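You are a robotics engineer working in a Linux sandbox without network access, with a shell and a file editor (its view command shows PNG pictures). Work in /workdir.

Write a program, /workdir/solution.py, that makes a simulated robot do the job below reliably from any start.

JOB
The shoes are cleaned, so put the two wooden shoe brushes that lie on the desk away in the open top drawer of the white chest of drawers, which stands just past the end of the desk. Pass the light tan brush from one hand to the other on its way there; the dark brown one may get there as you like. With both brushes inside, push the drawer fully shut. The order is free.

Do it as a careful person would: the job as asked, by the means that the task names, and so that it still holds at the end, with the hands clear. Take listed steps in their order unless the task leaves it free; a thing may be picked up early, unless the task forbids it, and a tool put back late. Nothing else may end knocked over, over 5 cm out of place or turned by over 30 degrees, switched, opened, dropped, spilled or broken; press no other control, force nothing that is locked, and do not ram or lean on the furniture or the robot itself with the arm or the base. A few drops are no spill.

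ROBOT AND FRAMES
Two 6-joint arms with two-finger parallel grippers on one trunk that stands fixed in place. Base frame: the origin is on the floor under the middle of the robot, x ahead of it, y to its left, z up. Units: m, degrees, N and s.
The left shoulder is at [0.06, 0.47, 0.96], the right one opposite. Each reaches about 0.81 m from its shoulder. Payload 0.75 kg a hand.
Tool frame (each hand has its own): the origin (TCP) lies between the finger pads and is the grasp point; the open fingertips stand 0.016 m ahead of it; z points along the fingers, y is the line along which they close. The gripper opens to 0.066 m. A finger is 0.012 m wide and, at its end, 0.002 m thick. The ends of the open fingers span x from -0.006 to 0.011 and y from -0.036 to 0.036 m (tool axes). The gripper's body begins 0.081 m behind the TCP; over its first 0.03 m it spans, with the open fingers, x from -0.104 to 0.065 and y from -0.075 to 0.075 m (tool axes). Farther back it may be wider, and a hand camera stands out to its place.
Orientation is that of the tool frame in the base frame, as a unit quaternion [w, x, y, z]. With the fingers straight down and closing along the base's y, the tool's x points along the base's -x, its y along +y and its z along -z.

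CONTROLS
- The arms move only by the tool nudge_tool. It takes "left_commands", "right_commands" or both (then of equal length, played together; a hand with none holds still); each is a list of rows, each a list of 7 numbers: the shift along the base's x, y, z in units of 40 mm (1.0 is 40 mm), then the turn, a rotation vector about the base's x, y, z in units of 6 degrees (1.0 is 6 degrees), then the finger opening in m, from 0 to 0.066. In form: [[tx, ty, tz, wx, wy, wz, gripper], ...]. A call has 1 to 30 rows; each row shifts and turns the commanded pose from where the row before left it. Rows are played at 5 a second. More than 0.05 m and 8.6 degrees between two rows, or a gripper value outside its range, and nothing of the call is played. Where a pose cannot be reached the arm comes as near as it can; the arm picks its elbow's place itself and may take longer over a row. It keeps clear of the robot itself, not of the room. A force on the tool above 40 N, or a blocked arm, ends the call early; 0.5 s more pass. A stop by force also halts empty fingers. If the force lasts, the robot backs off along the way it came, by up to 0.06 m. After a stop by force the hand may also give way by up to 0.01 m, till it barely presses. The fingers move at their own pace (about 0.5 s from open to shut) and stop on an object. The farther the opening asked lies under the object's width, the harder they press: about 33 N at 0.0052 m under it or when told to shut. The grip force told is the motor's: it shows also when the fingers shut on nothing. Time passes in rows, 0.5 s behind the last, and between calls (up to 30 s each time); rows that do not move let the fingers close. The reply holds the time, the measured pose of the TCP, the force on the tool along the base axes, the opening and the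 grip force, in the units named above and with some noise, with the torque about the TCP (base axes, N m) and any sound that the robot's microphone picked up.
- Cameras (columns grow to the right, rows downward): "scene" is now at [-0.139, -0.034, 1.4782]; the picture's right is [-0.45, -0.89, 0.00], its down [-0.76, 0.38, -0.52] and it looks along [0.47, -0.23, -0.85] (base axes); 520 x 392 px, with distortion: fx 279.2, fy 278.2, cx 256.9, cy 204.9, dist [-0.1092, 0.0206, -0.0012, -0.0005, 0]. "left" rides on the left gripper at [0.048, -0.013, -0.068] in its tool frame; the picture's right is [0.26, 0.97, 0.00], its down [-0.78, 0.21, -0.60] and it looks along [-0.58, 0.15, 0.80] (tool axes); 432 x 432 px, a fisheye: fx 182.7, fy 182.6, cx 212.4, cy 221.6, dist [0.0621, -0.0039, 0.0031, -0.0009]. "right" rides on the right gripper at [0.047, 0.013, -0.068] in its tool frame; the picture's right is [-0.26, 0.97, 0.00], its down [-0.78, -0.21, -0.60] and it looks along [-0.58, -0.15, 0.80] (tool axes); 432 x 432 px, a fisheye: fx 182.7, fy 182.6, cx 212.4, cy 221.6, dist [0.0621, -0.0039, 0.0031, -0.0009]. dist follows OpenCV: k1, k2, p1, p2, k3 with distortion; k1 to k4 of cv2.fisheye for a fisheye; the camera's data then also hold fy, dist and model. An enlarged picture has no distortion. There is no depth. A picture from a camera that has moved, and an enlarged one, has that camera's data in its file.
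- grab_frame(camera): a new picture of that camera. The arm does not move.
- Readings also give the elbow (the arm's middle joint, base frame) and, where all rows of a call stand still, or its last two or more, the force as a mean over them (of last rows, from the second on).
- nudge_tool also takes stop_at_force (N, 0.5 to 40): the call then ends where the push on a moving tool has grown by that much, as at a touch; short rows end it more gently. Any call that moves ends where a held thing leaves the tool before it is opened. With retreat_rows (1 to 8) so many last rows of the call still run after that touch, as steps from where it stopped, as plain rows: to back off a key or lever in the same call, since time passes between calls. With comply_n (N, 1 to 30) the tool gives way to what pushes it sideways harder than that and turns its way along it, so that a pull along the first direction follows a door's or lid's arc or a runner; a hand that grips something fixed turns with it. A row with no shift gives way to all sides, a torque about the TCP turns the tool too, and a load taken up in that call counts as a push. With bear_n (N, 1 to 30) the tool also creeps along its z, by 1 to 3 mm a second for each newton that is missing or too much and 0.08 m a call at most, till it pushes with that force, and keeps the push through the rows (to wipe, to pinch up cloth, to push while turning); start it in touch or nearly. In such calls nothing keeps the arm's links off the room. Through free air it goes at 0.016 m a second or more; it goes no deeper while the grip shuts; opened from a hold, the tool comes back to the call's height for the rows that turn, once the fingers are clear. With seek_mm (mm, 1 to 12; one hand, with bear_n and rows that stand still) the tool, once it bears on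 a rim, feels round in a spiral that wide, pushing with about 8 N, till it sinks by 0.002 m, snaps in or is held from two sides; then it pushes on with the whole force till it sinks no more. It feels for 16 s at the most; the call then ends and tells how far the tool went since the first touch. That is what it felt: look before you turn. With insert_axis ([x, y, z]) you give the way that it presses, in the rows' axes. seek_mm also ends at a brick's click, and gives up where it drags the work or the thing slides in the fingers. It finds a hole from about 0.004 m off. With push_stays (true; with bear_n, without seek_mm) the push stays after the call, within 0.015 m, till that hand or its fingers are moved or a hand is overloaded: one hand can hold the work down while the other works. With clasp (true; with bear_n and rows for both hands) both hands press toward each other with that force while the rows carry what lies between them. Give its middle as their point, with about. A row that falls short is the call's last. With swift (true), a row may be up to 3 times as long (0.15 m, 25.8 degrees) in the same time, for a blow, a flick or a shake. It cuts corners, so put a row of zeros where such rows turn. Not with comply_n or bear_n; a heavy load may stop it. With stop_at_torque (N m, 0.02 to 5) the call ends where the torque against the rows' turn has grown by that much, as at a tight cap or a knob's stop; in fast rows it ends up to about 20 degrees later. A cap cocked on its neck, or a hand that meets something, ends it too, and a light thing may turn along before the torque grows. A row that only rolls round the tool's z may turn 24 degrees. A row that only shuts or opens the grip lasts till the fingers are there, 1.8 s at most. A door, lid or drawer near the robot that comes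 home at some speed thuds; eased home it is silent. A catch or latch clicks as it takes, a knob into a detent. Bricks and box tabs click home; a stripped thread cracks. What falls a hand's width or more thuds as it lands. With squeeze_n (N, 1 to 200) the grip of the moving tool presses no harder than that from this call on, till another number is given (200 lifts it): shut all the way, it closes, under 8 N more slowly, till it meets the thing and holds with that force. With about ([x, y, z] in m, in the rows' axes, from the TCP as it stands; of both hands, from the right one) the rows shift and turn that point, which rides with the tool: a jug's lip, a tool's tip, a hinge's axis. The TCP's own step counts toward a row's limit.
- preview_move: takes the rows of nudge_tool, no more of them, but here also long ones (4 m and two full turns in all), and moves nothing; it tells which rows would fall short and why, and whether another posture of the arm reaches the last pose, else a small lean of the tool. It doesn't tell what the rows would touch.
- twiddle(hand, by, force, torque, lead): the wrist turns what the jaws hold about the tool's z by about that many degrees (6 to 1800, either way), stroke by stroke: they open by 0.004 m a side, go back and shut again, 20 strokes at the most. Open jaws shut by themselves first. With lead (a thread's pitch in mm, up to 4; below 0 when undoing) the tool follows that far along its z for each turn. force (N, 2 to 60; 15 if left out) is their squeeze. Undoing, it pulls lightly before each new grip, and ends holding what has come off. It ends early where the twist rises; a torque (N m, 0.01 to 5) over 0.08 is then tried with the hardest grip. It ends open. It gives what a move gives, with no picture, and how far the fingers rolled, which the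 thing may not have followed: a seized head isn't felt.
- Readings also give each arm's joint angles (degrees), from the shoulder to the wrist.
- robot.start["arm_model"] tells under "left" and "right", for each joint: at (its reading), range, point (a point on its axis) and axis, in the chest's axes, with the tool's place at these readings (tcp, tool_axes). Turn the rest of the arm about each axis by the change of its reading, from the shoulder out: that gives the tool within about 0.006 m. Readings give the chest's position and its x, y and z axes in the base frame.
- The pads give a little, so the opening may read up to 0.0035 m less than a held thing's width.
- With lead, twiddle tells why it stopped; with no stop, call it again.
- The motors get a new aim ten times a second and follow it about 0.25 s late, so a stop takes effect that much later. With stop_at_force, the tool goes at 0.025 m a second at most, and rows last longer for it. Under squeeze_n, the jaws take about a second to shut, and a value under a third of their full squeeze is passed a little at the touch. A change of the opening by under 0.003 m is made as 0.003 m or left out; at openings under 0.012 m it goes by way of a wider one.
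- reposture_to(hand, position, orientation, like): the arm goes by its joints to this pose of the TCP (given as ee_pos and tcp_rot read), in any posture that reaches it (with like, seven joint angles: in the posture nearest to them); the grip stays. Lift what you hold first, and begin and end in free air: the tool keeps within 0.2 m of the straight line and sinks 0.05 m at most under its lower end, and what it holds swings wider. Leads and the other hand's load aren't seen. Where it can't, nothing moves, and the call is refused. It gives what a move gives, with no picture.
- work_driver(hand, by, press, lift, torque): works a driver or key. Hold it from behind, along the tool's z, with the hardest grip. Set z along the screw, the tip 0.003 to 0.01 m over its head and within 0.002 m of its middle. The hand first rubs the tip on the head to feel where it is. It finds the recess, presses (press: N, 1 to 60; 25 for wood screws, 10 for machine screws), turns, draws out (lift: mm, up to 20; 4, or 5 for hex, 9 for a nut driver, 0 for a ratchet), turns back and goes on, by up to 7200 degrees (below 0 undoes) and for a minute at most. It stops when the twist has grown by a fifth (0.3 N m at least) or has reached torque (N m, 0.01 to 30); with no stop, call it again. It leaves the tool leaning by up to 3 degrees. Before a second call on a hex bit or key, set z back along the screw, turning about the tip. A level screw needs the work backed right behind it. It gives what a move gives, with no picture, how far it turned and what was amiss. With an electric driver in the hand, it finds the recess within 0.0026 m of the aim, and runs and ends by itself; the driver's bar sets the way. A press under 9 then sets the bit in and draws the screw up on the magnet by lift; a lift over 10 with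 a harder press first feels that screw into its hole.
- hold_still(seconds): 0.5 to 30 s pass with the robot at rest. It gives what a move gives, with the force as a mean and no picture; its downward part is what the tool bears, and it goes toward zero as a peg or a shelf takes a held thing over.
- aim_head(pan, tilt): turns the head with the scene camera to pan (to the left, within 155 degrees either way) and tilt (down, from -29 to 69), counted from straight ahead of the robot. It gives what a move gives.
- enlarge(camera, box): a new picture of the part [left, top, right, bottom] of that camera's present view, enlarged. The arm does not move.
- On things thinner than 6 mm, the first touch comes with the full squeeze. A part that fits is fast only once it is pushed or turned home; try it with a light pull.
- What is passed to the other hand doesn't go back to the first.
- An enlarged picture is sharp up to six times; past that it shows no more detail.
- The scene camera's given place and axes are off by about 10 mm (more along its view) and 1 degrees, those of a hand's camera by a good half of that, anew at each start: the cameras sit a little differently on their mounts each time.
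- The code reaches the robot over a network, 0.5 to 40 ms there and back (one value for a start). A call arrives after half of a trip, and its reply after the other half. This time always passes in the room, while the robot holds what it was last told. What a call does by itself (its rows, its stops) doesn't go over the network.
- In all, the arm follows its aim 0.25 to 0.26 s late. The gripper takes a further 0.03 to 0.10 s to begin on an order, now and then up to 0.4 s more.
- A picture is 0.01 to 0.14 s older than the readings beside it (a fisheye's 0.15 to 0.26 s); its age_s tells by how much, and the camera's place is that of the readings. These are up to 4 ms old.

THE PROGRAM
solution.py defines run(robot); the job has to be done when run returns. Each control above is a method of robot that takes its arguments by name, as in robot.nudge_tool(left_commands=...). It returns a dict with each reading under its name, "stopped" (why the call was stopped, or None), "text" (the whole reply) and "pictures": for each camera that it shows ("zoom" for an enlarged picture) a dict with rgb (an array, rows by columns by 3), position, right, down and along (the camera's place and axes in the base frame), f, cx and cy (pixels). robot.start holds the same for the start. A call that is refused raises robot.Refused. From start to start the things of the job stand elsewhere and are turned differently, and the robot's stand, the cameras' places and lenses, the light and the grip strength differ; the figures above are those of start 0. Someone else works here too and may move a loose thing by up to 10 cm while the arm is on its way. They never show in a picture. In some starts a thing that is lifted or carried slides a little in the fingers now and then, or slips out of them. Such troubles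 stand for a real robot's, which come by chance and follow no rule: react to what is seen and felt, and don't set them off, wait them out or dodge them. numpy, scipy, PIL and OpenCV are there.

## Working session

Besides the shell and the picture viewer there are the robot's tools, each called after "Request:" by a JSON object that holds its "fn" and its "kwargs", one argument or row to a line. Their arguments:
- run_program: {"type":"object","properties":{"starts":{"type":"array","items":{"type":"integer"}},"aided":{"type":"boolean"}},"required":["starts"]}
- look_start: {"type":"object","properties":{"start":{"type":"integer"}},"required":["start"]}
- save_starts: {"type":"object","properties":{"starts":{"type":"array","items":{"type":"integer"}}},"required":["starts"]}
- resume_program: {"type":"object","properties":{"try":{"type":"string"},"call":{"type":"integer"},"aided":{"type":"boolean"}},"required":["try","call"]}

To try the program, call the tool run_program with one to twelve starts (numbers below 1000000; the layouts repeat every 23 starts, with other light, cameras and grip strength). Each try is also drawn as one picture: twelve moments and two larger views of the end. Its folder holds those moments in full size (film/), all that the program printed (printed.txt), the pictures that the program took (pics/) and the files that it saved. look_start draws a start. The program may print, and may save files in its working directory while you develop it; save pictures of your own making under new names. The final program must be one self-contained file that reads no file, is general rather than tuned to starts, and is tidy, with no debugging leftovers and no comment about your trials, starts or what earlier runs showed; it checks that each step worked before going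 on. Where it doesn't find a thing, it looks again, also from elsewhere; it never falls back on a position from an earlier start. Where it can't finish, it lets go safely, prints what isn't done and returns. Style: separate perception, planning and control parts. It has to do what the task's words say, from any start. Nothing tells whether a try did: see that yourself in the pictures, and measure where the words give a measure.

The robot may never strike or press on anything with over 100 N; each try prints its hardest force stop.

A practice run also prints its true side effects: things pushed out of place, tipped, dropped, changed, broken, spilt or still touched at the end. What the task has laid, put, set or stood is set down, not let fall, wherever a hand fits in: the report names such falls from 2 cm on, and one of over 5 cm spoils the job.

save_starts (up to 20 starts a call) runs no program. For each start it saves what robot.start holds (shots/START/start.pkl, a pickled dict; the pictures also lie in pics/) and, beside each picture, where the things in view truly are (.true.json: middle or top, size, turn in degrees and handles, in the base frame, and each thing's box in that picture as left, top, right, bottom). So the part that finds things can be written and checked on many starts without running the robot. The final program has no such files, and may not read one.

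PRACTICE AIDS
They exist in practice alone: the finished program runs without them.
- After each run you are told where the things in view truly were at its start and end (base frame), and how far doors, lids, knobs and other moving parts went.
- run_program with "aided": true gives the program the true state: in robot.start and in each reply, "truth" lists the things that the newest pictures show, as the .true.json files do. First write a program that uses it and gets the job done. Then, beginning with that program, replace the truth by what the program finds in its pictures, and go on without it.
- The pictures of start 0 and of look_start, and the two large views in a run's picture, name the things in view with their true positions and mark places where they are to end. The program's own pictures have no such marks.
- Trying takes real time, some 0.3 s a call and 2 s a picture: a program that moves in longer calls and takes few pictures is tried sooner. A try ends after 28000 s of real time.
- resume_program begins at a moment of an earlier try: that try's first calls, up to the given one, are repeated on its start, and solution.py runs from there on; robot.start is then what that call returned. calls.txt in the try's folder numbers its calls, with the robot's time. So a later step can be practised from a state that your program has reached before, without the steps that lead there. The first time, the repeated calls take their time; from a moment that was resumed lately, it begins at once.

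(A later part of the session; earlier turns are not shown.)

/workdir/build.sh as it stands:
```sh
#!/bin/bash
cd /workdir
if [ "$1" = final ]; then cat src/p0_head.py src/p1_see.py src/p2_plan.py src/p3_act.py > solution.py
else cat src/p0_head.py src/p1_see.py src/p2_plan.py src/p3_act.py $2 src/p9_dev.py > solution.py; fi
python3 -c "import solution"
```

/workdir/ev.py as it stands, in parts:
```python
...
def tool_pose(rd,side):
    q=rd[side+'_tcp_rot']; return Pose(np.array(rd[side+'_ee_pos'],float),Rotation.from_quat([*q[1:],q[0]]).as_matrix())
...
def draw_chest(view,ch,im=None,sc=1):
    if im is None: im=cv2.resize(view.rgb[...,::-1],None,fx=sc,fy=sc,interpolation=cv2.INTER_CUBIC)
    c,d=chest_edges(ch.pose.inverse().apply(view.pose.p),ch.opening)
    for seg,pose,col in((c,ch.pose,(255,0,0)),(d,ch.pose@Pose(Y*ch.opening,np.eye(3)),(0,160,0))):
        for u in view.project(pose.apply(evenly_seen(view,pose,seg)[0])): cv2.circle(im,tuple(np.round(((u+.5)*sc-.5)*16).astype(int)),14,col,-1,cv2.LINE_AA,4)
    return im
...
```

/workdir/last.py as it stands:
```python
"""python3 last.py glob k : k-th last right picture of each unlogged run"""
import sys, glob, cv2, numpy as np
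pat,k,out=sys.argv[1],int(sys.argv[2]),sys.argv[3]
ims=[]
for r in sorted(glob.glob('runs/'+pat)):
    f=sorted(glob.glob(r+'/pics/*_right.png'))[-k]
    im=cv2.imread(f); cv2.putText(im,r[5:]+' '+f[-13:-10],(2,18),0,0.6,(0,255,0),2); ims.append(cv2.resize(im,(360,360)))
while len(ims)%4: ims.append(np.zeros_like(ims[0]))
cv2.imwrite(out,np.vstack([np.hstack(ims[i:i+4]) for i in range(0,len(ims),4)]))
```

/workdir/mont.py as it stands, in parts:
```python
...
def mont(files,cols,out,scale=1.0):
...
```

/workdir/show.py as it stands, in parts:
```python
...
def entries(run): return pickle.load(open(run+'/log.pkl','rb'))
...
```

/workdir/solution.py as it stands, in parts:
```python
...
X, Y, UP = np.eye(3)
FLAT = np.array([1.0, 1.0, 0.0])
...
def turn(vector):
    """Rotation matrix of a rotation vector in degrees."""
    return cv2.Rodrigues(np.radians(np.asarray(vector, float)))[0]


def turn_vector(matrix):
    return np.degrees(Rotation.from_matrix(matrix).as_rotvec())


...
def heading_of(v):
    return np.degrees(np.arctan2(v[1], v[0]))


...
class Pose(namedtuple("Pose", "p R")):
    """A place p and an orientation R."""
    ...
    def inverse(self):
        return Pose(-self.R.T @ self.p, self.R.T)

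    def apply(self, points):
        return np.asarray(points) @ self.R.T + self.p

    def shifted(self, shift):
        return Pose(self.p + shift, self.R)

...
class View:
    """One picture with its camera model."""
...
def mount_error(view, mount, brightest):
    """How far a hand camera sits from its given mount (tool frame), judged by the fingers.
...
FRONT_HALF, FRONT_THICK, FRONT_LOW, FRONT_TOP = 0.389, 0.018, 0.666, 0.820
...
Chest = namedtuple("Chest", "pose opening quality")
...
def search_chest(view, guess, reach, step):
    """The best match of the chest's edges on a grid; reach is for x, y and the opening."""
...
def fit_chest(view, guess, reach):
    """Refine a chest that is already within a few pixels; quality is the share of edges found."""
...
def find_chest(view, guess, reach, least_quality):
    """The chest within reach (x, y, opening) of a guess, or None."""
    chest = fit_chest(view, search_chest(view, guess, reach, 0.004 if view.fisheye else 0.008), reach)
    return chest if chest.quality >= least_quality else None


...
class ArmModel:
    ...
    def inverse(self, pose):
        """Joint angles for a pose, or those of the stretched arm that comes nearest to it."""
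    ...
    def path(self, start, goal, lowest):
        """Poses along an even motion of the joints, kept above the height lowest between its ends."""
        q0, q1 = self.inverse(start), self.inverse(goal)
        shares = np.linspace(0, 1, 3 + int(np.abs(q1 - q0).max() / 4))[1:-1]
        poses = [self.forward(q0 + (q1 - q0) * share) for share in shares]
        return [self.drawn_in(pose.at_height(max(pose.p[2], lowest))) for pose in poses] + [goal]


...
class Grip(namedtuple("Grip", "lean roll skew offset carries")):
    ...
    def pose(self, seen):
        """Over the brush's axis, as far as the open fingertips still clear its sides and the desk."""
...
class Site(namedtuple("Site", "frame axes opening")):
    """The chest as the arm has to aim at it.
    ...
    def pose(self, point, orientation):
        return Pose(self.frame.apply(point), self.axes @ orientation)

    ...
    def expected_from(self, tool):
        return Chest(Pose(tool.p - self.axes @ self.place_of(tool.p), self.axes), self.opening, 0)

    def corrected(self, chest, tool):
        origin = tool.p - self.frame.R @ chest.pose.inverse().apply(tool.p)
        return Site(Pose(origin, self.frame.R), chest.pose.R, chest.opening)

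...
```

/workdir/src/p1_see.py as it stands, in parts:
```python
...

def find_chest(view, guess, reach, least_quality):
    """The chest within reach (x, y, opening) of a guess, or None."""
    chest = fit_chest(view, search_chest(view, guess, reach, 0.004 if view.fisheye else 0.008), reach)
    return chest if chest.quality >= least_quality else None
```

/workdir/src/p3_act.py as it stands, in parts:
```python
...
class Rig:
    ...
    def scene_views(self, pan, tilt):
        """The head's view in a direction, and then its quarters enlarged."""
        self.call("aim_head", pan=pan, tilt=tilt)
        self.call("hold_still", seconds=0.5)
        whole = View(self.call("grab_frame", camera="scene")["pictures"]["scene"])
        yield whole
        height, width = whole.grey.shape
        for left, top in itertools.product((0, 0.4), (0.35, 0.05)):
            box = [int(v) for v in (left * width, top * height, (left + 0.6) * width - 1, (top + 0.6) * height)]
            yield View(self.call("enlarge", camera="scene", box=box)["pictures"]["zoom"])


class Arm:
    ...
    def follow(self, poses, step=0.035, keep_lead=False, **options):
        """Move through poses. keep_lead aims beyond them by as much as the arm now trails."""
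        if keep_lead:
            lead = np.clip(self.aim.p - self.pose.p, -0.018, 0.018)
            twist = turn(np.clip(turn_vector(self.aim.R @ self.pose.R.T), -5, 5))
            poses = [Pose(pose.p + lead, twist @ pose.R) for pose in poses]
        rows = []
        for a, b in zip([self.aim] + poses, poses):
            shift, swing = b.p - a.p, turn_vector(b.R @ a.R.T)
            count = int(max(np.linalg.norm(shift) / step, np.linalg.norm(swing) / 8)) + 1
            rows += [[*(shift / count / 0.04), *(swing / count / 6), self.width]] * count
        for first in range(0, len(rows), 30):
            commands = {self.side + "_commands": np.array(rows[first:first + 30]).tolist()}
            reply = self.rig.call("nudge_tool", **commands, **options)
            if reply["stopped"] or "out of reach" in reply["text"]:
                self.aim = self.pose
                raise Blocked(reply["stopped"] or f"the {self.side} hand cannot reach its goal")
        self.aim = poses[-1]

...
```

```bash
cd /workdir && python3 last.py '034*' 2 v/b.png; for r in 608 610; do echo $r; sed -n 24,75p runs/034_start$r/calls.txt | sed 's/nudge_tool/n/;s/hold_still/h/;s/grab_frame/G/' | tr '\n' ';'; echo; ls runs/034_start$r/pics | grep png | tr '\n' ' '; echo; done
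```

```text
608
24 33.0 s n;25 34.3 s n;26 35.5 s n;27 36.8 s n;28 38.1 s n;29 38.8 s n;30 39.9 s n;31 41.4 s n;32 43.1 s n;33 44.1 s h;34 44.1 s G;35 47.2 s n;36 49.2 s aim_head;37 50.2 s h;38 50.2 s G;39 53.8 s n;40 54.8 s h;41 54.8 s G;42 56.8 s n;43 57.8 s h;44 57.8 s G;45 58.8 s n;46 59.5 s n;47 60.5 s h;48 60.5 s G;49 61.8 s n;50 62.8 s n;51 63.8 s h;52 63.8 s G;53 65.4 s n;54 67.5 s n;55 68.5 s h;56 68.5 s G;57 73.0 s n;58 74.0 s h;59 74.1 s G;60 74.9 s n;61 76.8 s n;62 80.9 s n;63 81.6 s n;64 82.9 s n;65 84.1 s n;66 86.6 s n;67 87.9 s n;68 88.9 s h;69 88.9 s G;70 92.0 s n;71 93.0 s aim_head;72 94.0 s h;73 94.0 s G;74 96.8 s n;75 97.8 s h;
000_left.png 000_right.png 000_scene.png 008_scene.png 012_right.png 024_scene.png 028_right.png 041_right.png 046_scene.png 049_right.png 053_right.png 057_right.png 062_right.png 067_right.png 071_right.png 083_right.png 088_scene.png 091_left.png 095_left.png 099_left.png 104_left.png 108_left.png 112_left.png 116_right.png 121_right.png 127_right.png 131_right.png 140_right.png 151_right.png 156_right.png 
610
24 35.6 s G;25 39.5 s n;26 40.5 s h;27 40.5 s G;28 46.3 s n;29 47.3 s h;30 47.3 s G;31 48.5 s n;32 49.2 s n;33 49.9 s n;34 50.9 s h;35 50.9 s G;36 52.3 s n;37 53.2 s n;38 54.2 s h;39 54.3 s G;40 55.9 s n;41 60.3 s n;42 61.4 s n;43 62.3 s n;44 63.2 s n;45 64.0 s n;46 64.9 s n;47 65.8 s n;48 67.5 s n;49 70.3 s n;50 71.3 s h;51 71.3 s G;52 72.8 s n;53 73.8 s h;54 73.9 s G;55 75.2 s n;56 75.9 s n;57 76.9 s h;58 76.9 s G;59 78.0 s n;60 78.7 s n;61 79.7 s h;62 79.7 s G;63 81.3 s n;64 82.0 s n;65 83.0 s h;66 83.0 s G;67 84.4 s n;68 86.5 s n;69 87.5 s h;70 87.6 s G;71 92.3 s n;72 93.3 s h;73 93.4 s G;74 94.2 s n;75 96.1 s n;
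000_left.png 000_right.png 000_scene.png 008_scene.png 012_right.png 024_right.png 029_scene.png 032_right.png 036_right.png 041_right.png 046_right.png 061_right.png 064_right.png 069_right.png 073_right.png 078_right.png 083_right.png 087_right.png 100_right.png 105_scene.png 108_left.png 112_left.png 116_left.png 122_left.png 129_left.png 133_left.png 137_left.png 141_left.png 146_left.png 150_left.png 153_right.png 158_right.png 163_right.png 167_right.png 172_right.png 180_right.png 192_right.png 197_right.png 
```

View /workdir/v/b.png

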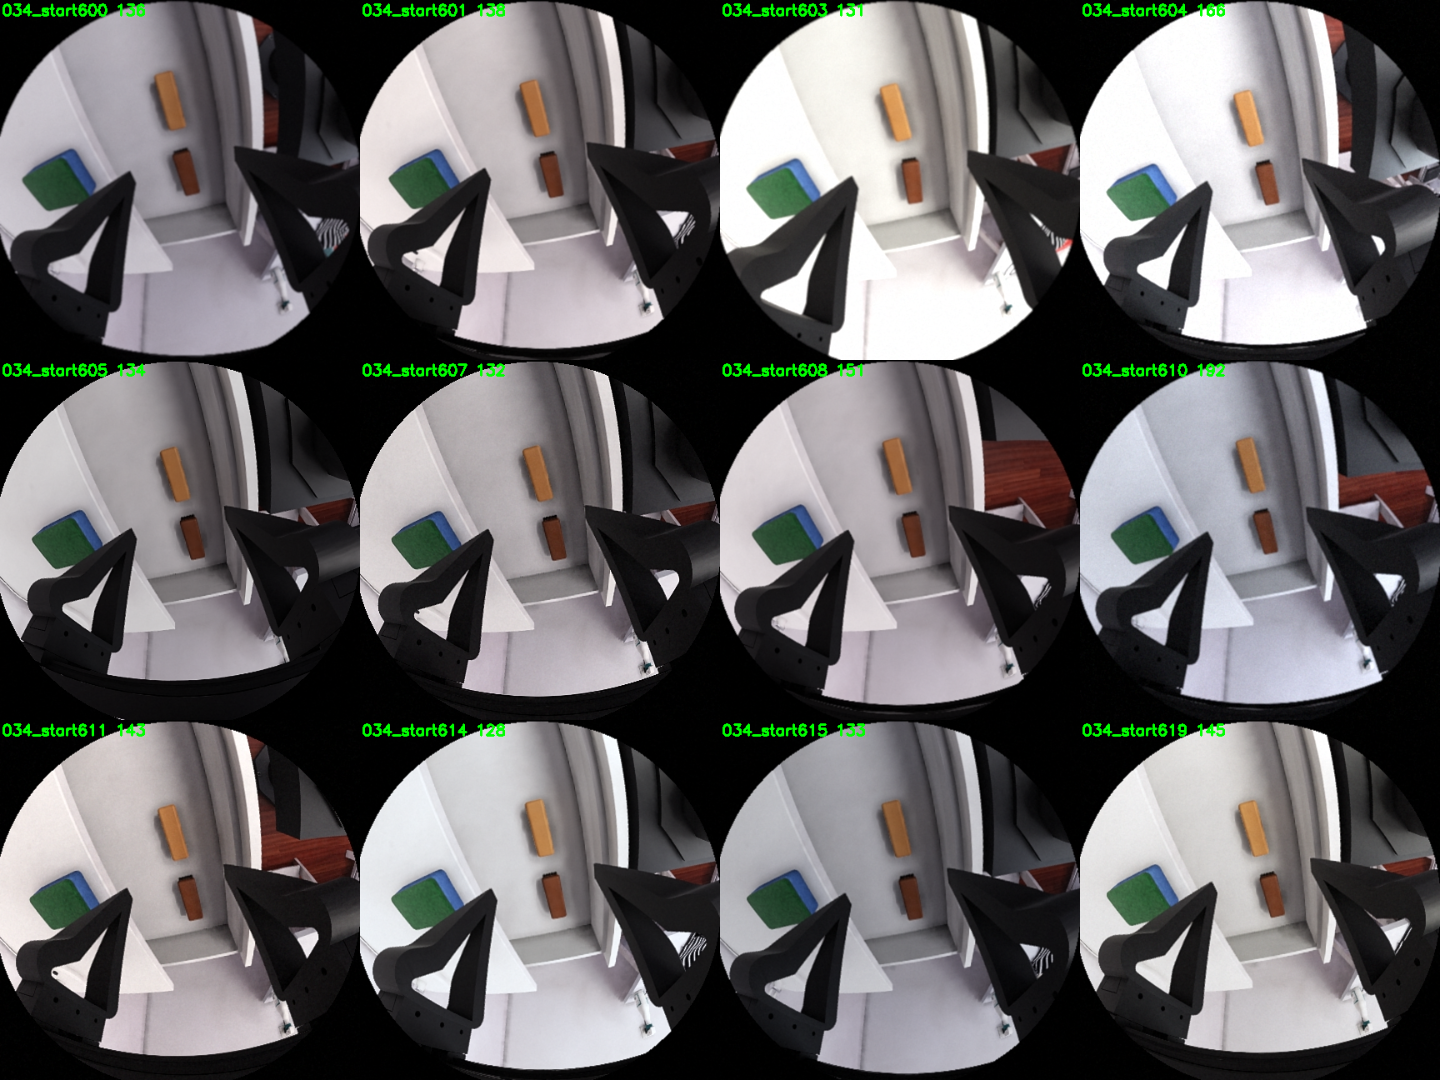

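```bash
cd /workdir && sed -n 1,26p runs/034_start608/calls.txt | sed 's/nudge_tool/n/;s/hold_still/h/;s/grab_frame/G/' | tr '\n' ';'; echo; cat > c608.py <<'EOF'
import sys, json, pickle
from ev import *
from solution import *
run=sys.argv[1]
def load(n):
    f=f'runs/{run}/pics/{n}'
    p=json.load(open(f+'.json')); p['rgb']=cv2.imread(f+'.png')[...,::-1].copy(); return View(p)
s=pickle.load(open('shots/0/start.pkl','rb'))
mount=tool_pose(s,'right').inverse()@View(s['pictures']['right']).pose
ims=[]
for sc,ha in zip(sys.argv[2::2],sys.argv[3::2]):
    view=load(sc+'_scene'); ms=[find_chest(view, Chest(Pose(np.array([0.1,-0.9,0.0]),np.eye(3)), o, 0), (0.22,0.2,0.045),0.65) for o in (0.12,0.2,0.28)]
    chest=max(filter(None,ms),key=lambda m:m.quality); print('head',chest.pose.p.round(3),round(chest.opening,3),round(chest.quality,2))
    im=view.rgb[...,::-1].copy(); draw_chest(view,chest,im); ims.append(cv2.resize(im,(432,432)))
    axes = turn(UP * heading_of(chest.pose.R[:, 0])); site=Site(Pose(chest.pose.apply(UP * FRONT_TOP) * FLAT, axes), axes, chest.opening)
    v=load(ha+'_right'); T=v.pose@mount.inverse()
    sh=mount_error(v,mount,v.grey); print('mount',(sh*1000).round(1)); v.pose=v.pose.shifted(T.R@sh)
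    c=find_chest(v,site.expected_from(T),(0.06,0.06,0.025),0.7)
    s2=site.corrected(c,T)
    print('hand',c.pose.p.round(3),round(c.opening,3),round(c.quality,2),turn_vector(c.pose.R).round(1),'site',s2.frame.p.round(3),'tool',T.p.round(3))
    im=v.rgb[...,::-1].copy(); draw_chest(v,c,im); ims.append(im)
mont(ims,2,'v/a.png',1.3)
EOF
python3 c608.py 034_start608 008 012 024 028
```

```text
1 0.9 s n;2 1.8 s n;3 3.4 s n;4 4.7 s n;5 6.2 s aim_head;6 7.2 s h;7 7.2 s G;8 12.0 s n;9 13.0 s h;10 13.0 s G;11 14.7 s n;12 16.0 s n;13 17.3 s n;14 18.2 s n;15 19.1 s n;16 20.4 s n;17 22.9 s n;18 24.1 s aim_head;19 25.2 s h;20 25.2 s G;21 29.9 s n;22 30.9 s h;23 30.9 s G;24 33.0 s n;25 34.3 s n;26 35.5 s n;
head [ 0.144 -0.835 -0.007] 0.192 0.98
mount [ 0.5 -0.3 -1.1]
hand [ 0.139 -0.871  0.008] 0.2 0.98 [-1.3  1.4  2.8] site [ 0.156 -0.839  0.001] tool [ 0.366 -0.746  0.949]
head [ 0.138 -0.831 -0.008] 0.192 0.96
mount [ 0.5 -0.3 -1.1]
hand [ 0.137 -0.882  0.009] 0.164 0.8 [-2.   1.7  2.6] site [ 0.16  -0.838 -0.002] tool [ 0.361 -0.743  0.953]
```

View /workdir/v/a.png

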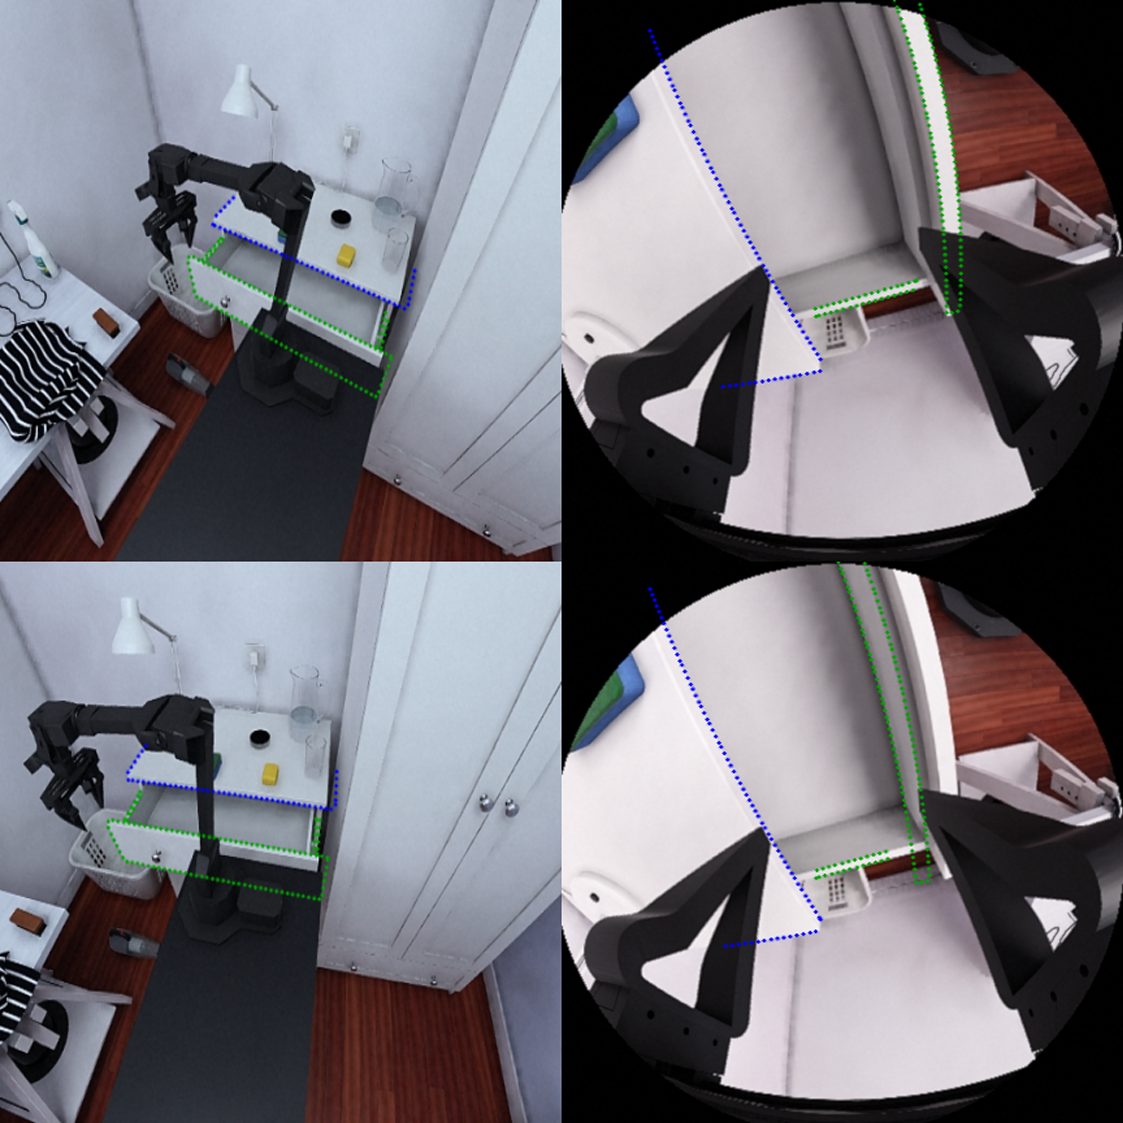

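```bash
cd /workdir && nproc && cat > t_band.py <<'EOF'
from show import *
import glob, os, time, json
import solution as S
from multiprocessing import Pool
def banded(view, guess, reach):
    ms=[]
    for share in (-2/3,0,2/3):
        part=guess._replace(opening=guess.opening+share*reach[2])
        ms.append(S.fit_chest(view,S.search_chest(view,part,(*reach[:2],reach[2]/3),0.004),reach))
    return max(ms,key=lambda m:m.quality)
def one(run):
    out=[]; E=entries(run); rng=np.random.default_rng(1)
    for i,(tag,r) in enumerate(E):
        if 'measure_drawer' in tag and r.get('found'):
            fn,o,cam=r['found'][0]
            if o is None: continue
            v=S.View(r['pictures']['right']); v.pose=S.Pose(*cam)
            for d in (-0.014,0.004):
                P=S.Pose(*o[0]); sw=S.turn(rng.normal(0,1.5,3)); 
                P=S.Pose(v.pose.p+sw@(P.p-v.pose.p)+rng.normal(0,1,3)*(0.015,0.015,0.004),sw@P.R)
                g=S.Chest(P,o[1]+d,0); reach=(0.06,0.06,0.025)
                t=time.process_time(); a=S.find_chest(v,g,reach,0); t1=time.process_time(); b=banded(v,g,reach); t2=time.process_time()
                out.append((run[5:],i,round(o[1],3),round(o[2],2),d,a.opening-o[1],a.quality,b.opening-o[1],b.quality,t1-t,t2-t1))
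    return out
if __name__=='__main__':
    runs=[r for r in sorted(glob.glob('runs/0[23]*')) if os.path.exists(r+'/log.pkl') and int(r[5:8]) in (20,27,28,31)]
    with Pool(4) as p: R=sum(p.map(one,runs),[])
    print(len(R),'orig q',np.percentile([r[3] for r in R],[0,5,25,50]))
    for r in R:
        if abs(r[5])>0.006 or abs(r[7])>0.006: print(r[:5],np.round(r[5:9],3))
    print('bad now',sum(abs(r[5])>0.006 for r in R),'bad banded',sum(abs(r[7])>0.006 for r in R),'time',np.mean([r[9:] for r in R],axis=0))
    print('good q banded',np.percentile([r[8] for r in R if abs(r[7])<=0.006],[0,2,5,25,50]))
EOF
OMP_NUM_THREADS=1 timeout 400 python3 t_band.py
```

```text
2
148 orig q [0.93 0.94 0.97 0.99]
('020_start47', 10, np.float64(0.201), np.float64(1.0), -0.014) [-0.037  0.885 -0.     1.   ]
('020_start54', 22, np.float64(0.223), np.float64(0.99), -0.014) [-0.042  0.921  0.     0.993]
('020_start56', 10, np.float64(0.201), np.float64(0.98), -0.014) [-0.036  0.853 -0.001  0.986]
('020_start56', 22, np.float64(0.228), np.float64(0.94), -0.014) [-0.044  0.701 -0.001  0.952]
('020_start57', 22, np.float64(0.227), np.float64(0.97), -0.014) [-0.043  0.835 -0.     0.961]
('027_start162', 21, np.float64(0.221), np.float64(0.99), -0.014) [-0.039  0.904 -0.     0.973]
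('027_start176', 10, np.float64(0.201), np.float64(0.96), 0.004) [-0.001  0.944  0.011  0.975]
('028_start209', 22, np.float64(0.226), np.float64(0.98), -0.014) [-0.044  0.825  0.     0.973]
('028_start213', 21, np.float64(0.231), np.float64(0.99), 0.004) [-0.003  0.987  0.01   0.993]
('031_start162', 10, np.float64(0.201), np.float64(0.93), 0.004) [-0.001  0.931  0.01   0.938]
('031_start162', 20, np.float64(0.22), np.float64(0.97), -0.014) [-0.041  0.712 -0.     0.98 ]
bad now 8 bad banded 3 time [0.34790799 1.04676663]
good q banded [0.93006993 0.93846287 0.95118399 0.97419355 0.98675497]
```

```bash
cd /workdir && python3 - <<'EOF'
p='src/p1_see.py'; s=open(p).read()
i=s.index("def find_chest(")
s=s[:i]+'''def find_chest(view, guess, reach, least_quality):
    """The chest within reach (x, y, opening) of a guess, or None."""
    def match(extra_opening):
        rough = search_chest(view, guess._replace(opening=guess.opening + extra_opening),
                             (*reach[:2], reach[2] - extra_opening), 0.004 if view.fisheye else 0.008)
        return fit_chest(view, rough, reach)

    chest = match(0)
    if view.fisheye and chest.quality < 0.93:  # from close by, the grey band behind the front can pass for it
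        chest = max(chest, match(reach[2] / 2), key=lambda found: found.quality)
    return chest if chest.quality >= least_quality else None
'''
open(p,'w').write(s)
EOF
./build.sh final && awk 'length>120' solution.py | wc -l && sed -i 's/b=banded(v,g,reach)/b=a/' t_band.py && OMP_NUM_THREADS=1 timeout 400 python3 t_band.py; python3 c608.py 034_start608 008 012 024 028
```

```text
0
148 orig q [0.93 0.94 0.97 0.99]
bad now 0 bad banded 0 time [3.22663165e-01 1.03758176e-05]
good q banded [0.93006993 0.93231982 0.94155556 0.97297297 0.98653183]
head [ 0.144 -0.835 -0.007] 0.192 0.98
mount [ 0.5 -0.3 -1.1]
hand [ 0.139 -0.871  0.008] 0.2 0.98 [-1.3  1.4  2.8] site [ 0.156 -0.839  0.001] tool [ 0.366 -0.746  0.949]
head [ 0.138 -0.831 -0.008] 0.192 0.96
mount [ 0.5 -0.3 -1.1]
hand [ 0.139 -0.868  0.008] 0.2 0.97 [-1.1  1.4  2.8] site [ 0.156 -0.84   0.   ] tool [ 0.361 -0.743  0.953]
```

```bash
cd /workdir && cp solution.py dev/final_v5.py && diff solution.py dev/final_v4.py
```

```text
591,598c591
<     def match(extra_opening):
<         rough = search_chest(view, guess._replace(opening=guess.opening + extra_opening),
<                              (*reach[:2], reach[2] - extra_opening), 0.004 if view.fisheye else 0.008)
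<         return fit_chest(view, rough, reach)
< 
<     chest = match(0)
<     if view.fisheye and chest.quality < 0.93:  # from close by, the grey band behind the front can pass for it
<         chest = max(chest, match(reach[2] / 2), key=lambda found: found.quality)
---
>     chest = fit_chest(view, search_chest(view, guess, reach, 0.004 if view.fisheye else 0.008), reach)
599a593
> 
```

Request:
{"fn": "run_program", "kwargs": {
  "starts": [691,692,694,696,698,700,702,704,705,709,710,712]
}}

```text
start 691: the program ran to its end; ended at 226 s after 147 calls; force stops 0; side effects: none; picture: runs/035_start691/film.png
truly, at the start (base frame, m): horsehair buffing brush middle [0.691, -0.339, 0.768], turned 134.0 degrees; top chest drawer inside top [0.11, -0.851, 0.692], turned 180.0 degrees; crepe suede brush middle [0.587, 0.586, 0.766], turned -68.0 degrees; top chest drawer middle [0.11, -0.791, 0.723], slid to 0.2 (shut 0.0, open 0.343)
truly, at the end (base frame, m): crepe suede brush middle [0.104, -0.953, 0.708], turned 179.0 degrees; top chest drawer middle [0.11, -0.991, 0.723], slid to -0.0 (shut 0.0, open 0.343)
truly, parts that move: top chest drawer slides from 0 (shut) to 343 (open) mm: 200 at the start, -0 to 225 on the way, -0 at the end; desk lamp switch slides from 0 (shut) to 2 (open) mm: -0 at the start, -0 to -0 on the way, -0 at the end; second chest drawer slides from 0 (shut) to 343 (open) mm: 0 at the start, 0 to 0 on the way, 0 at the end; lint roller drum turns from 0 (shut) to 360 (open) degrees: 0 at the start, 0 to 0 on the way, 0 at the end; third chest drawer slides from 0 (shut) to 343 (open) mm: 0 at the start, 0 to 0 on the way, 0 at the end
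Setback: the light tan brush has been moved
Both brushes are in the drawer and it is shut.

start 692: the program ran to its end; ended at 234 s after 152 calls; force stops 0; side effects: none; picture: runs/035_start692/film.png
truly, at the start (base frame, m): horsehair buffing brush middle [0.49, -0.375, 0.768], turned -77.0 degrees; top chest drawer inside top [0.01, -0.901, 0.692], turned 180.0 degrees; crepe suede brush middle [0.659, 0.386, 0.766], turned -61.0 degrees; top chest drawer middle [0.01, -0.841, 0.723], slid to 0.2 (shut 0.0, open 0.343); lint roller middle [0.568, 0.133, 0.776], turned 0.0 degrees; high-necked striped top middle [0.621, -0.12, 0.765], its own corners (two of the hem, then the upper outer ends) [[0.805, -0.271, 0.752], [0.528, -0.25, 0.756], [0.68, -0.3, 0.759], [0.557, -0.299, 0.757]], the middle of its top edge [0.619, -0.275, 0.76], 33% lying open; lint roller drum middle [0.625, 0.133, 0.776], turned to 0.0 degrees (shut 0.0, open 360.0)
truly, at the end (base frame, m): crepe suede brush middle [0.043, -1.012, 0.708], turned -4.0 degrees; top chest drawer middle [0.01, -1.041, 0.723], slid to -0.0 (shut 0.0, open 0.343)
truly, parts that move: top chest drawer slides from 0 (shut) to 343 (open) mm: 200 at the start, -0 to 226.9 on the way, -0 at the end; lint roller drum turns from 0 (shut) to 360 (open) degrees: 0 at the start, 0 to 0 on the way, 0 at the end; desk lamp switch slides from 0 (shut) to 2 (open) mm: -0 at the start, -0 to -0 on the way, -0 at the end; second chest drawer slides from 0 (shut) to 343 (open) mm: 0 at the start, 0 to 0 on the way, 0 at the end; third chest drawer slides from 0 (shut) to 343 (open) mm: 0 at the start, 0 to 0 on the way, 0 at the end
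Setback: stopped in row 6 (left hand): the held thing left the tool; the commanded pose is now the measured one
Both brushes are in the drawer and it is shut.

start 694: the program ran to its end; ended at 200 s after 137 calls; force stops 0; side effects: none; picture: runs/035_start694/film.png
truly, at the start (base frame, m): horsehair buffing brush middle [0.714, -0.345, 0.768], turned -30.0 degrees; top chest drawer inside top [0.11, -0.851, 0.692], turned 180.0 degrees; crepe suede brush middle [0.731, 0.541, 0.766], turned -133.0 degrees; top chest drawer middle [0.11, -0.791, 0.723], slid to 0.2 (shut 0.0, open 0.343)
truly, at the end (base frame, m): crepe suede brush middle [0.157, -0.961, 0.708], turned -180.0 degrees; top chest drawer middle [0.11, -0.991, 0.723], slid to -0.0 (shut 0.0, open 0.343)
truly, parts that move: top chest drawer slides from 0 (shut) to 343 (open) mm: 200 at the start, -0 to 230.3 on the way, -0 at the end; desk lamp switch slides from 0 (shut) to 2 (open) mm: -0 at the start, -0 to -0 on the way, -0 at the end; second chest drawer slides from 0 (shut) to 343 (open) mm: 0 at the start, 0 to 0 on the way, 0 at the end; lint roller drum turns from 0 (shut) to 360 (open) degrees: 0 at the start, 0 to 0 on the way, 0 at the end
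Both brushes are in the drawer and it is shut.

start 696: the program ran to its end; ended at 200 s after 131 calls; force stops 0; side effects: none; picture: runs/035_start696/film.png
truly, at the start (base frame, m): horsehair buffing brush middle [0.566, -0.424, 0.768], turned -4.0 degrees; top chest drawer inside top [0.01, -0.901, 0.692], turned 180.0 degrees; top chest drawer middle [0.01, -0.841, 0.723], slid to 0.2 (shut 0.0, open 0.343); lint roller middle [0.568, 0.133, 0.776], turned 0.0 degrees; high-necked striped top middle [0.621, -0.12, 0.765], its own corners (two of the hem, then the upper outer ends) [[0.805, -0.271, 0.752], [0.528, -0.25, 0.756], [0.68, -0.3, 0.759], [0.557, -0.299, 0.757]], the middle of its top edge [0.619, -0.275, 0.76], 33% lying open; lint roller drum middle [0.625, 0.133, 0.776], turned to 0.0 degrees (shut 0.0, open 360.0)
truly, at the end (base frame, m): crepe suede brush middle [0.055, -1.011, 0.708], turned 180.0 degrees; top chest drawer middle [0.01, -1.041, 0.723], slid to -0.0 (shut 0.0, open 0.343)
truly, parts that move: top chest drawer slides from 0 (shut) to 343 (open) mm: 200 at the start, -0 to 233.2 on the way, -0 at the end; lint roller drum turns from 0 (shut) to 360 (open) degrees: 0 at the start, 0 to 0 on the way, 0 at the end; desk lamp switch slides from 0 (shut) to 2 (open) mm: -0 at the start, -0 to -0 on the way, -0 at the end; second chest drawer slides from 0 (shut) to 343 (open) mm: 0 at the start, 0 to 0 on the way, 0 at the end
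Both brushes are in the drawer and it is shut.

start 698: the program ran to its end; ended at 198 s after 138 calls; force stops 0; side effects: none; picture: runs/035_start698/film.png
truly, at the start (base frame, m): horsehair buffing brush middle [0.704, -0.312, 0.768], turned -140.0 degrees; top chest drawer inside top [0.16, -0.851, 0.692], turned 180.0 degrees; crepe suede brush middle [0.756, 0.565, 0.766], turned 170.0 degrees; top chest drawer middle [0.16, -0.791, 0.723], slid to 0.2 (shut 0.0, open 0.343)
truly, at the end (base frame, m): crepe suede brush middle [0.197, -0.963, 0.708], turned -180.0 degrees; top chest drawer middle [0.16, -0.991, 0.723], slid to -0.0 (shut 0.0, open 0.343)
truly, parts that move: top chest drawer slides from 0 (shut) to 343 (open) mm: 200 at the start, -0 to 233.9 on the way, -0 at the end; desk lamp switch slides from 0 (shut) to 2 (open) mm: -0 at the start, -0 to -0 on the way, -0 at the end; lint roller drum turns from 0 (shut) to 360 (open) degrees: 0 at the start, 0 to 0 on the way, 0 at the end; second chest drawer slides from 0 (shut) to 343 (open) mm: 0 at the start, 0 to 0 on the way, 0 at the end
Both brushes are in the drawer and it is shut.

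start 700: the program ran to its end; ended at 187 s after 127 calls; force stops 0; side effects: none; picture: runs/035_start700/film.png
truly, at the start (base frame, m): horsehair buffing brush middle [0.689, -0.329, 0.768], turned 176.0 degrees; top chest drawer inside top [0.16, -0.851, 0.692], turned 180.0 degrees; crepe suede brush middle [0.654, 0.53, 0.766], turned -102.0 degrees; top chest drawer middle [0.16, -0.791, 0.723], slid to 0.2 (shut 0.0, open 0.343)
truly, at the end (base frame, m): crepe suede brush middle [0.208, -0.964, 0.708], turned 179.0 degrees; top chest drawer middle [0.16, -0.991, 0.723], slid to -0.0 (shut 0.0, open 0.343)
truly, parts that move: top chest drawer slides from 0 (shut) to 343 (open) mm: 200 at the start, -0 to 230.2 on the way, -0 at the end; desk lamp switch slides from 0 (shut) to 2 (open) mm: -0 at the start, -0 to -0 on the way, -0 at the end; lint roller drum turns from 0 (shut) to 360 (open) degrees: 0 at the start, 0 to 0 on the way, 0 at the end; second chest drawer slides from 0 (shut) to 343 (open) mm: 0 at the start, 0 to 0 on the way, 0 at the end; third chest drawer slides from 0 (shut) to 343 (open) mm: 0 at the start, 0 to 0 on the way, 0 at the end
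Both brushes are in the drawer and it is shut.

start 702: the program ran to its end; ended at 241 s after 159 calls; force stops 1, the hardest at 40 N; side effects: none; picture: runs/035_start702/film.png
truly, at the start (base frame, m): horsehair buffing brush middle [0.735, -0.35, 0.768], turned -102.0 degrees; top chest drawer inside top [0.11, -0.851, 0.692], turned 180.0 degrees; top chest drawer middle [0.11, -0.791, 0.723], slid to 0.2 (shut 0.0, open 0.343)
truly, at the end (base frame, m): crepe suede brush middle [0.102, -0.958, 0.708], turned 177.0 degrees; top chest drawer middle [0.11, -0.991, 0.723], slid to -0.0 (shut 0.0, open 0.343)
truly, parts that move: top chest drawer slides from 0 (shut) to 343 (open) mm: 200 at the start, -0 to 227.8 on the way, -0 at the end; desk lamp switch slides from 0 (shut) to 2 (open) mm: -0 at the start, -0 to -0 on the way, -0 at the end; spray bottle trigger turns from 0 (shut) to 20 (open) degrees: -0 at the start, -0 to -0 on the way, -0 at the end; second chest drawer slides from 0 (shut) to 343 (open) mm: 0 at the start, 0 to 0 on the way, 0 at the end; lint roller drum turns from 0 (shut) to 360 (open) degrees: 0 at the start, 0 to 0 on the way, 0 at the end; third chest drawer slides from 0 (shut) to 343 (open) mm: 0 at the start, 0 to 0 on the way, 0 at the end
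Setback: stopped in row 1 (right hand): the force on the tool passed its limit at 40 N (the readings are from after the stop); the commanded pose is now the measured one
Both brushes are in the drawer and it is shut.

start 704: the program ran to its end; ended at 217 s after 147 calls; force stops 0; side effects: none; picture: runs/035_start704/film.png
truly, at the start (base frame, m): horsehair buffing brush middle [0.687, -0.411, 0.768], turned 40.0 degrees; top chest drawer inside top [0.11, -0.951, 0.692], turned 180.0 degrees; crepe suede brush middle [0.724, 0.346, 0.766], turned 58.0 degrees; top chest drawer middle [0.11, -0.891, 0.723], slid to 0.2 (shut 0.0, open 0.343)
truly, at the end (base frame, m): crepe suede brush middle [0.159, -1.064, 0.708], turned 0.0 degrees; top chest drawer middle [0.11, -1.091, 0.723], slid to -0.0 (shut 0.0, open 0.343)
truly, parts that move: top chest drawer slides from 0 (shut) to 343 (open) mm: 200 at the start, -0 to 229.7 on the way, -0 at the end; desk lamp switch slides from 0 (shut) to 2 (open) mm: -0 at the start, -0 to -0 on the way, -0 at the end; lint roller drum turns from 0 (shut) to 360 (open) degrees: 0 at the start, 0 to 0 on the way, 0 at the end; second chest drawer slides from 0 (shut) to 343 (open) mm: 0 at the start, 0 to 0 on the way, 0 at the end
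Both brushes are in the drawer and it is shut.

start 705: the program ran to its end; ended at 225 s after 153 calls; force stops 0; side effects: none; picture: runs/035_start705/film.png
truly, at the start (base frame, m): horsehair buffing brush middle [0.688, -0.348, 0.768], turned 109.0 degrees; top chest drawer inside top [0.06, -0.851, 0.692], turned 180.0 degrees; crepe suede brush middle [0.609, 0.51, 0.766], turned 131.0 degrees; top chest drawer middle [0.06, -0.791, 0.723], slid to 0.2 (shut 0.0, open 0.343); lint roller middle [0.618, 0.183, 0.776], turned 0.0 degrees
truly, at the end (base frame, m): crepe suede brush middle [0.106, -0.956, 0.708], turned 179.0 degrees; top chest drawer middle [0.06, -0.991, 0.723], slid to -0.0 (shut 0.0, open 0.343)
truly, parts that move: top chest drawer slides from 0 (shut) to 343 (open) mm: 200 at the start, -0 to 226.8 on the way, -0 at the end; desk lamp switch slides from 0 (shut) to 2 (open) mm: -0 at the start, -0 to -0 on the way, -0 at the end; second chest drawer slides from 0 (shut) to 343 (open) mm: 0 at the start, 0 to 0 on the way, 0 at the end; lint roller drum turns from 0 (shut) to 360 (open) degrees: 0 at the start, 0 to 0 on the way, 0 at the end
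Both brushes are in the drawer and it is shut.

start 709: the program ran to its end; ended at 260 s after 185 calls; force stops 0; side effects: none; picture: runs/035_start709/film.png
truly, at the start (base frame, m): horsehair buffing brush middle [0.729, -0.409, 0.768], turned 160.0 degrees; top chest drawer inside top [0.11, -0.901, 0.692], turned 180.0 degrees; crepe suede brush middle [0.742, 0.513, 0.766], turned -74.0 degrees; top chest drawer middle [0.11, -0.841, 0.723], slid to 0.2 (shut 0.0, open 0.343)
truly, at the end (base frame, m): crepe suede brush middle [0.158, -1.012, 0.708], turned 0.0 degrees; top chest drawer middle [0.11, -1.041, 0.723], slid to -0.0 (shut 0.0, open 0.343)
truly, parts that move: top chest drawer slides from 0 (shut) to 343 (open) mm: 200 at the start, -0 to 228.6 on the way, -0 at the end; desk lamp switch slides from 0 (shut) to 2 (open) mm: -0 at the start, -0 to -0 on the way, -0 at the end; lint roller drum turns from 0 (shut) to 360 (open) degrees: 0 at the start, 0 to 0 on the way, 0 at the end; second chest drawer slides from 0 (shut) to 343 (open) mm: 0 at the start, 0 to 0 on the way, 0 at the end
Both brushes are in the drawer and it is shut.

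start 710: the program ran to its end; ended at 203 s after 132 calls; force stops 0; side effects: none; picture: runs/035_start710/film.png
truly, at the start (base frame, m): horsehair buffing brush middle [0.668, -0.33, 0.768], turned 67.0 degrees; top chest drawer inside top [0.06, -0.851, 0.692], turned 180.0 degrees; crepe suede brush middle [0.661, 0.464, 0.766], turned 90.0 degrees; top chest drawer middle [0.06, -0.791, 0.723], slid to 0.2 (shut 0.0, open 0.343); lint roller middle [0.618, 0.183, 0.776], turned 0.0 degrees
truly, at the end (base frame, m): crepe suede brush middle [0.097, -0.959, 0.708], turned 178.0 degrees; top chest drawer middle [0.06, -0.991, 0.723], slid to -0.0 (shut 0.0, open 0.343)
truly, parts that move: top chest drawer slides from 0 (shut) to 343 (open) mm: 200 at the start, -0 to 230.9 on the way, -0 at the end; desk lamp switch slides from 0 (shut) to 2 (open) mm: -0 at the start, -0 to -0 on the way, -0 at the end; spray bottle trigger turns from 0 (shut) to 20 (open) degrees: -0 at the start, -0 to -0 on the way, -0 at the end; second chest drawer slides from 0 (shut) to 343 (open) mm: 0 at the start, 0 to 0 on the way, 0 at the end; lint roller drum turns from 0 (shut) to 360 (open) degrees: 0 at the start, 0 to 0 on the way, 0 at the end
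Both brushes are in the drawer and it is shut.

start 712: the program ran to its end; ended at 225 s after 150 calls; force stops 0; side effects: none; picture: runs/035_start712/film.png
truly, at the start (base frame, m): horsehair buffing brush middle [0.702, -0.351, 0.768], turned 11.0 degrees; top chest drawer inside top [0.06, -0.851, 0.692], turned 180.0 degrees; crepe suede brush middle [0.656, 0.504, 0.766], turned -46.0 degrees; top chest drawer middle [0.06, -0.791, 0.723], slid to 0.2 (shut 0.0, open 0.343); lint roller middle [0.618, 0.183, 0.776], turned 0.0 degrees
truly, at the end (base frame, m): crepe suede brush middle [0.103, -0.959, 0.708], turned 1.0 degrees; top chest drawer middle [0.06, -0.991, 0.723], slid to -0.0 (shut 0.0, open 0.343)
truly, parts that move: top chest drawer slides from 0 (shut) to 343 (open) mm: 200 at the start, -0 to 231.4 on the way, -0 at the end; desk lamp switch slides from 0 (shut) to 2 (open) mm: -0 at the start, -0 to -0 on the way, -0 at the end; second chest drawer slides from 0 (shut) to 343 (open) mm: 0 at the start, 0 to 0 on the way, 0 at the end; lint roller drum turns from 0 (shut) to 360 (open) degrees: 0 at the start, 0 to 0 on the way, 0 at the end
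Both brushes are in the drawer and it is shut.
```

```bash
cd /workdir && python3 last.py '035*' 2 v/a.png; python3 last.py '035*' 4 v/b.png; cmp solution.py runs/035_start712/solution.py && echo same; sed -n 24,60p runs/035_start702/calls.txt | sed 's/nudge_tool/n/;s/hold_still/h/;s/grab_frame/G/' | tr '\n' ';'
```

```text
same
24 36.1 s h;25 36.1 s G;26 39.9 s n;27 40.9 s h;28 41.0 s G;29 47.1 s n;30 48.1 s h;31 48.2 s G;32 49.7 s n;33 51.9 s n;34 52.9 s h;35 53.0 s G;36 54.0 s n;37 54.7 s n;38 55.5 s n;39 56.5 s h;40 56.5 s G;41 57.4 s n;42 58.4 s h;43 58.4 s G;44 60.0 s n;45 60.9 s n;46 61.9 s h;47 62.0 s G;48 63.7 s n;49 68.0 s n;50 69.2 s n;51 70.1 s n;52 71.1 s n;53 71.9 s n;54 72.8 s n;55 73.8 s n;56 75.5 s n;57 78.5 s n;58 79.5 s h;59 79.5 s G;60 82.1 s n;
```

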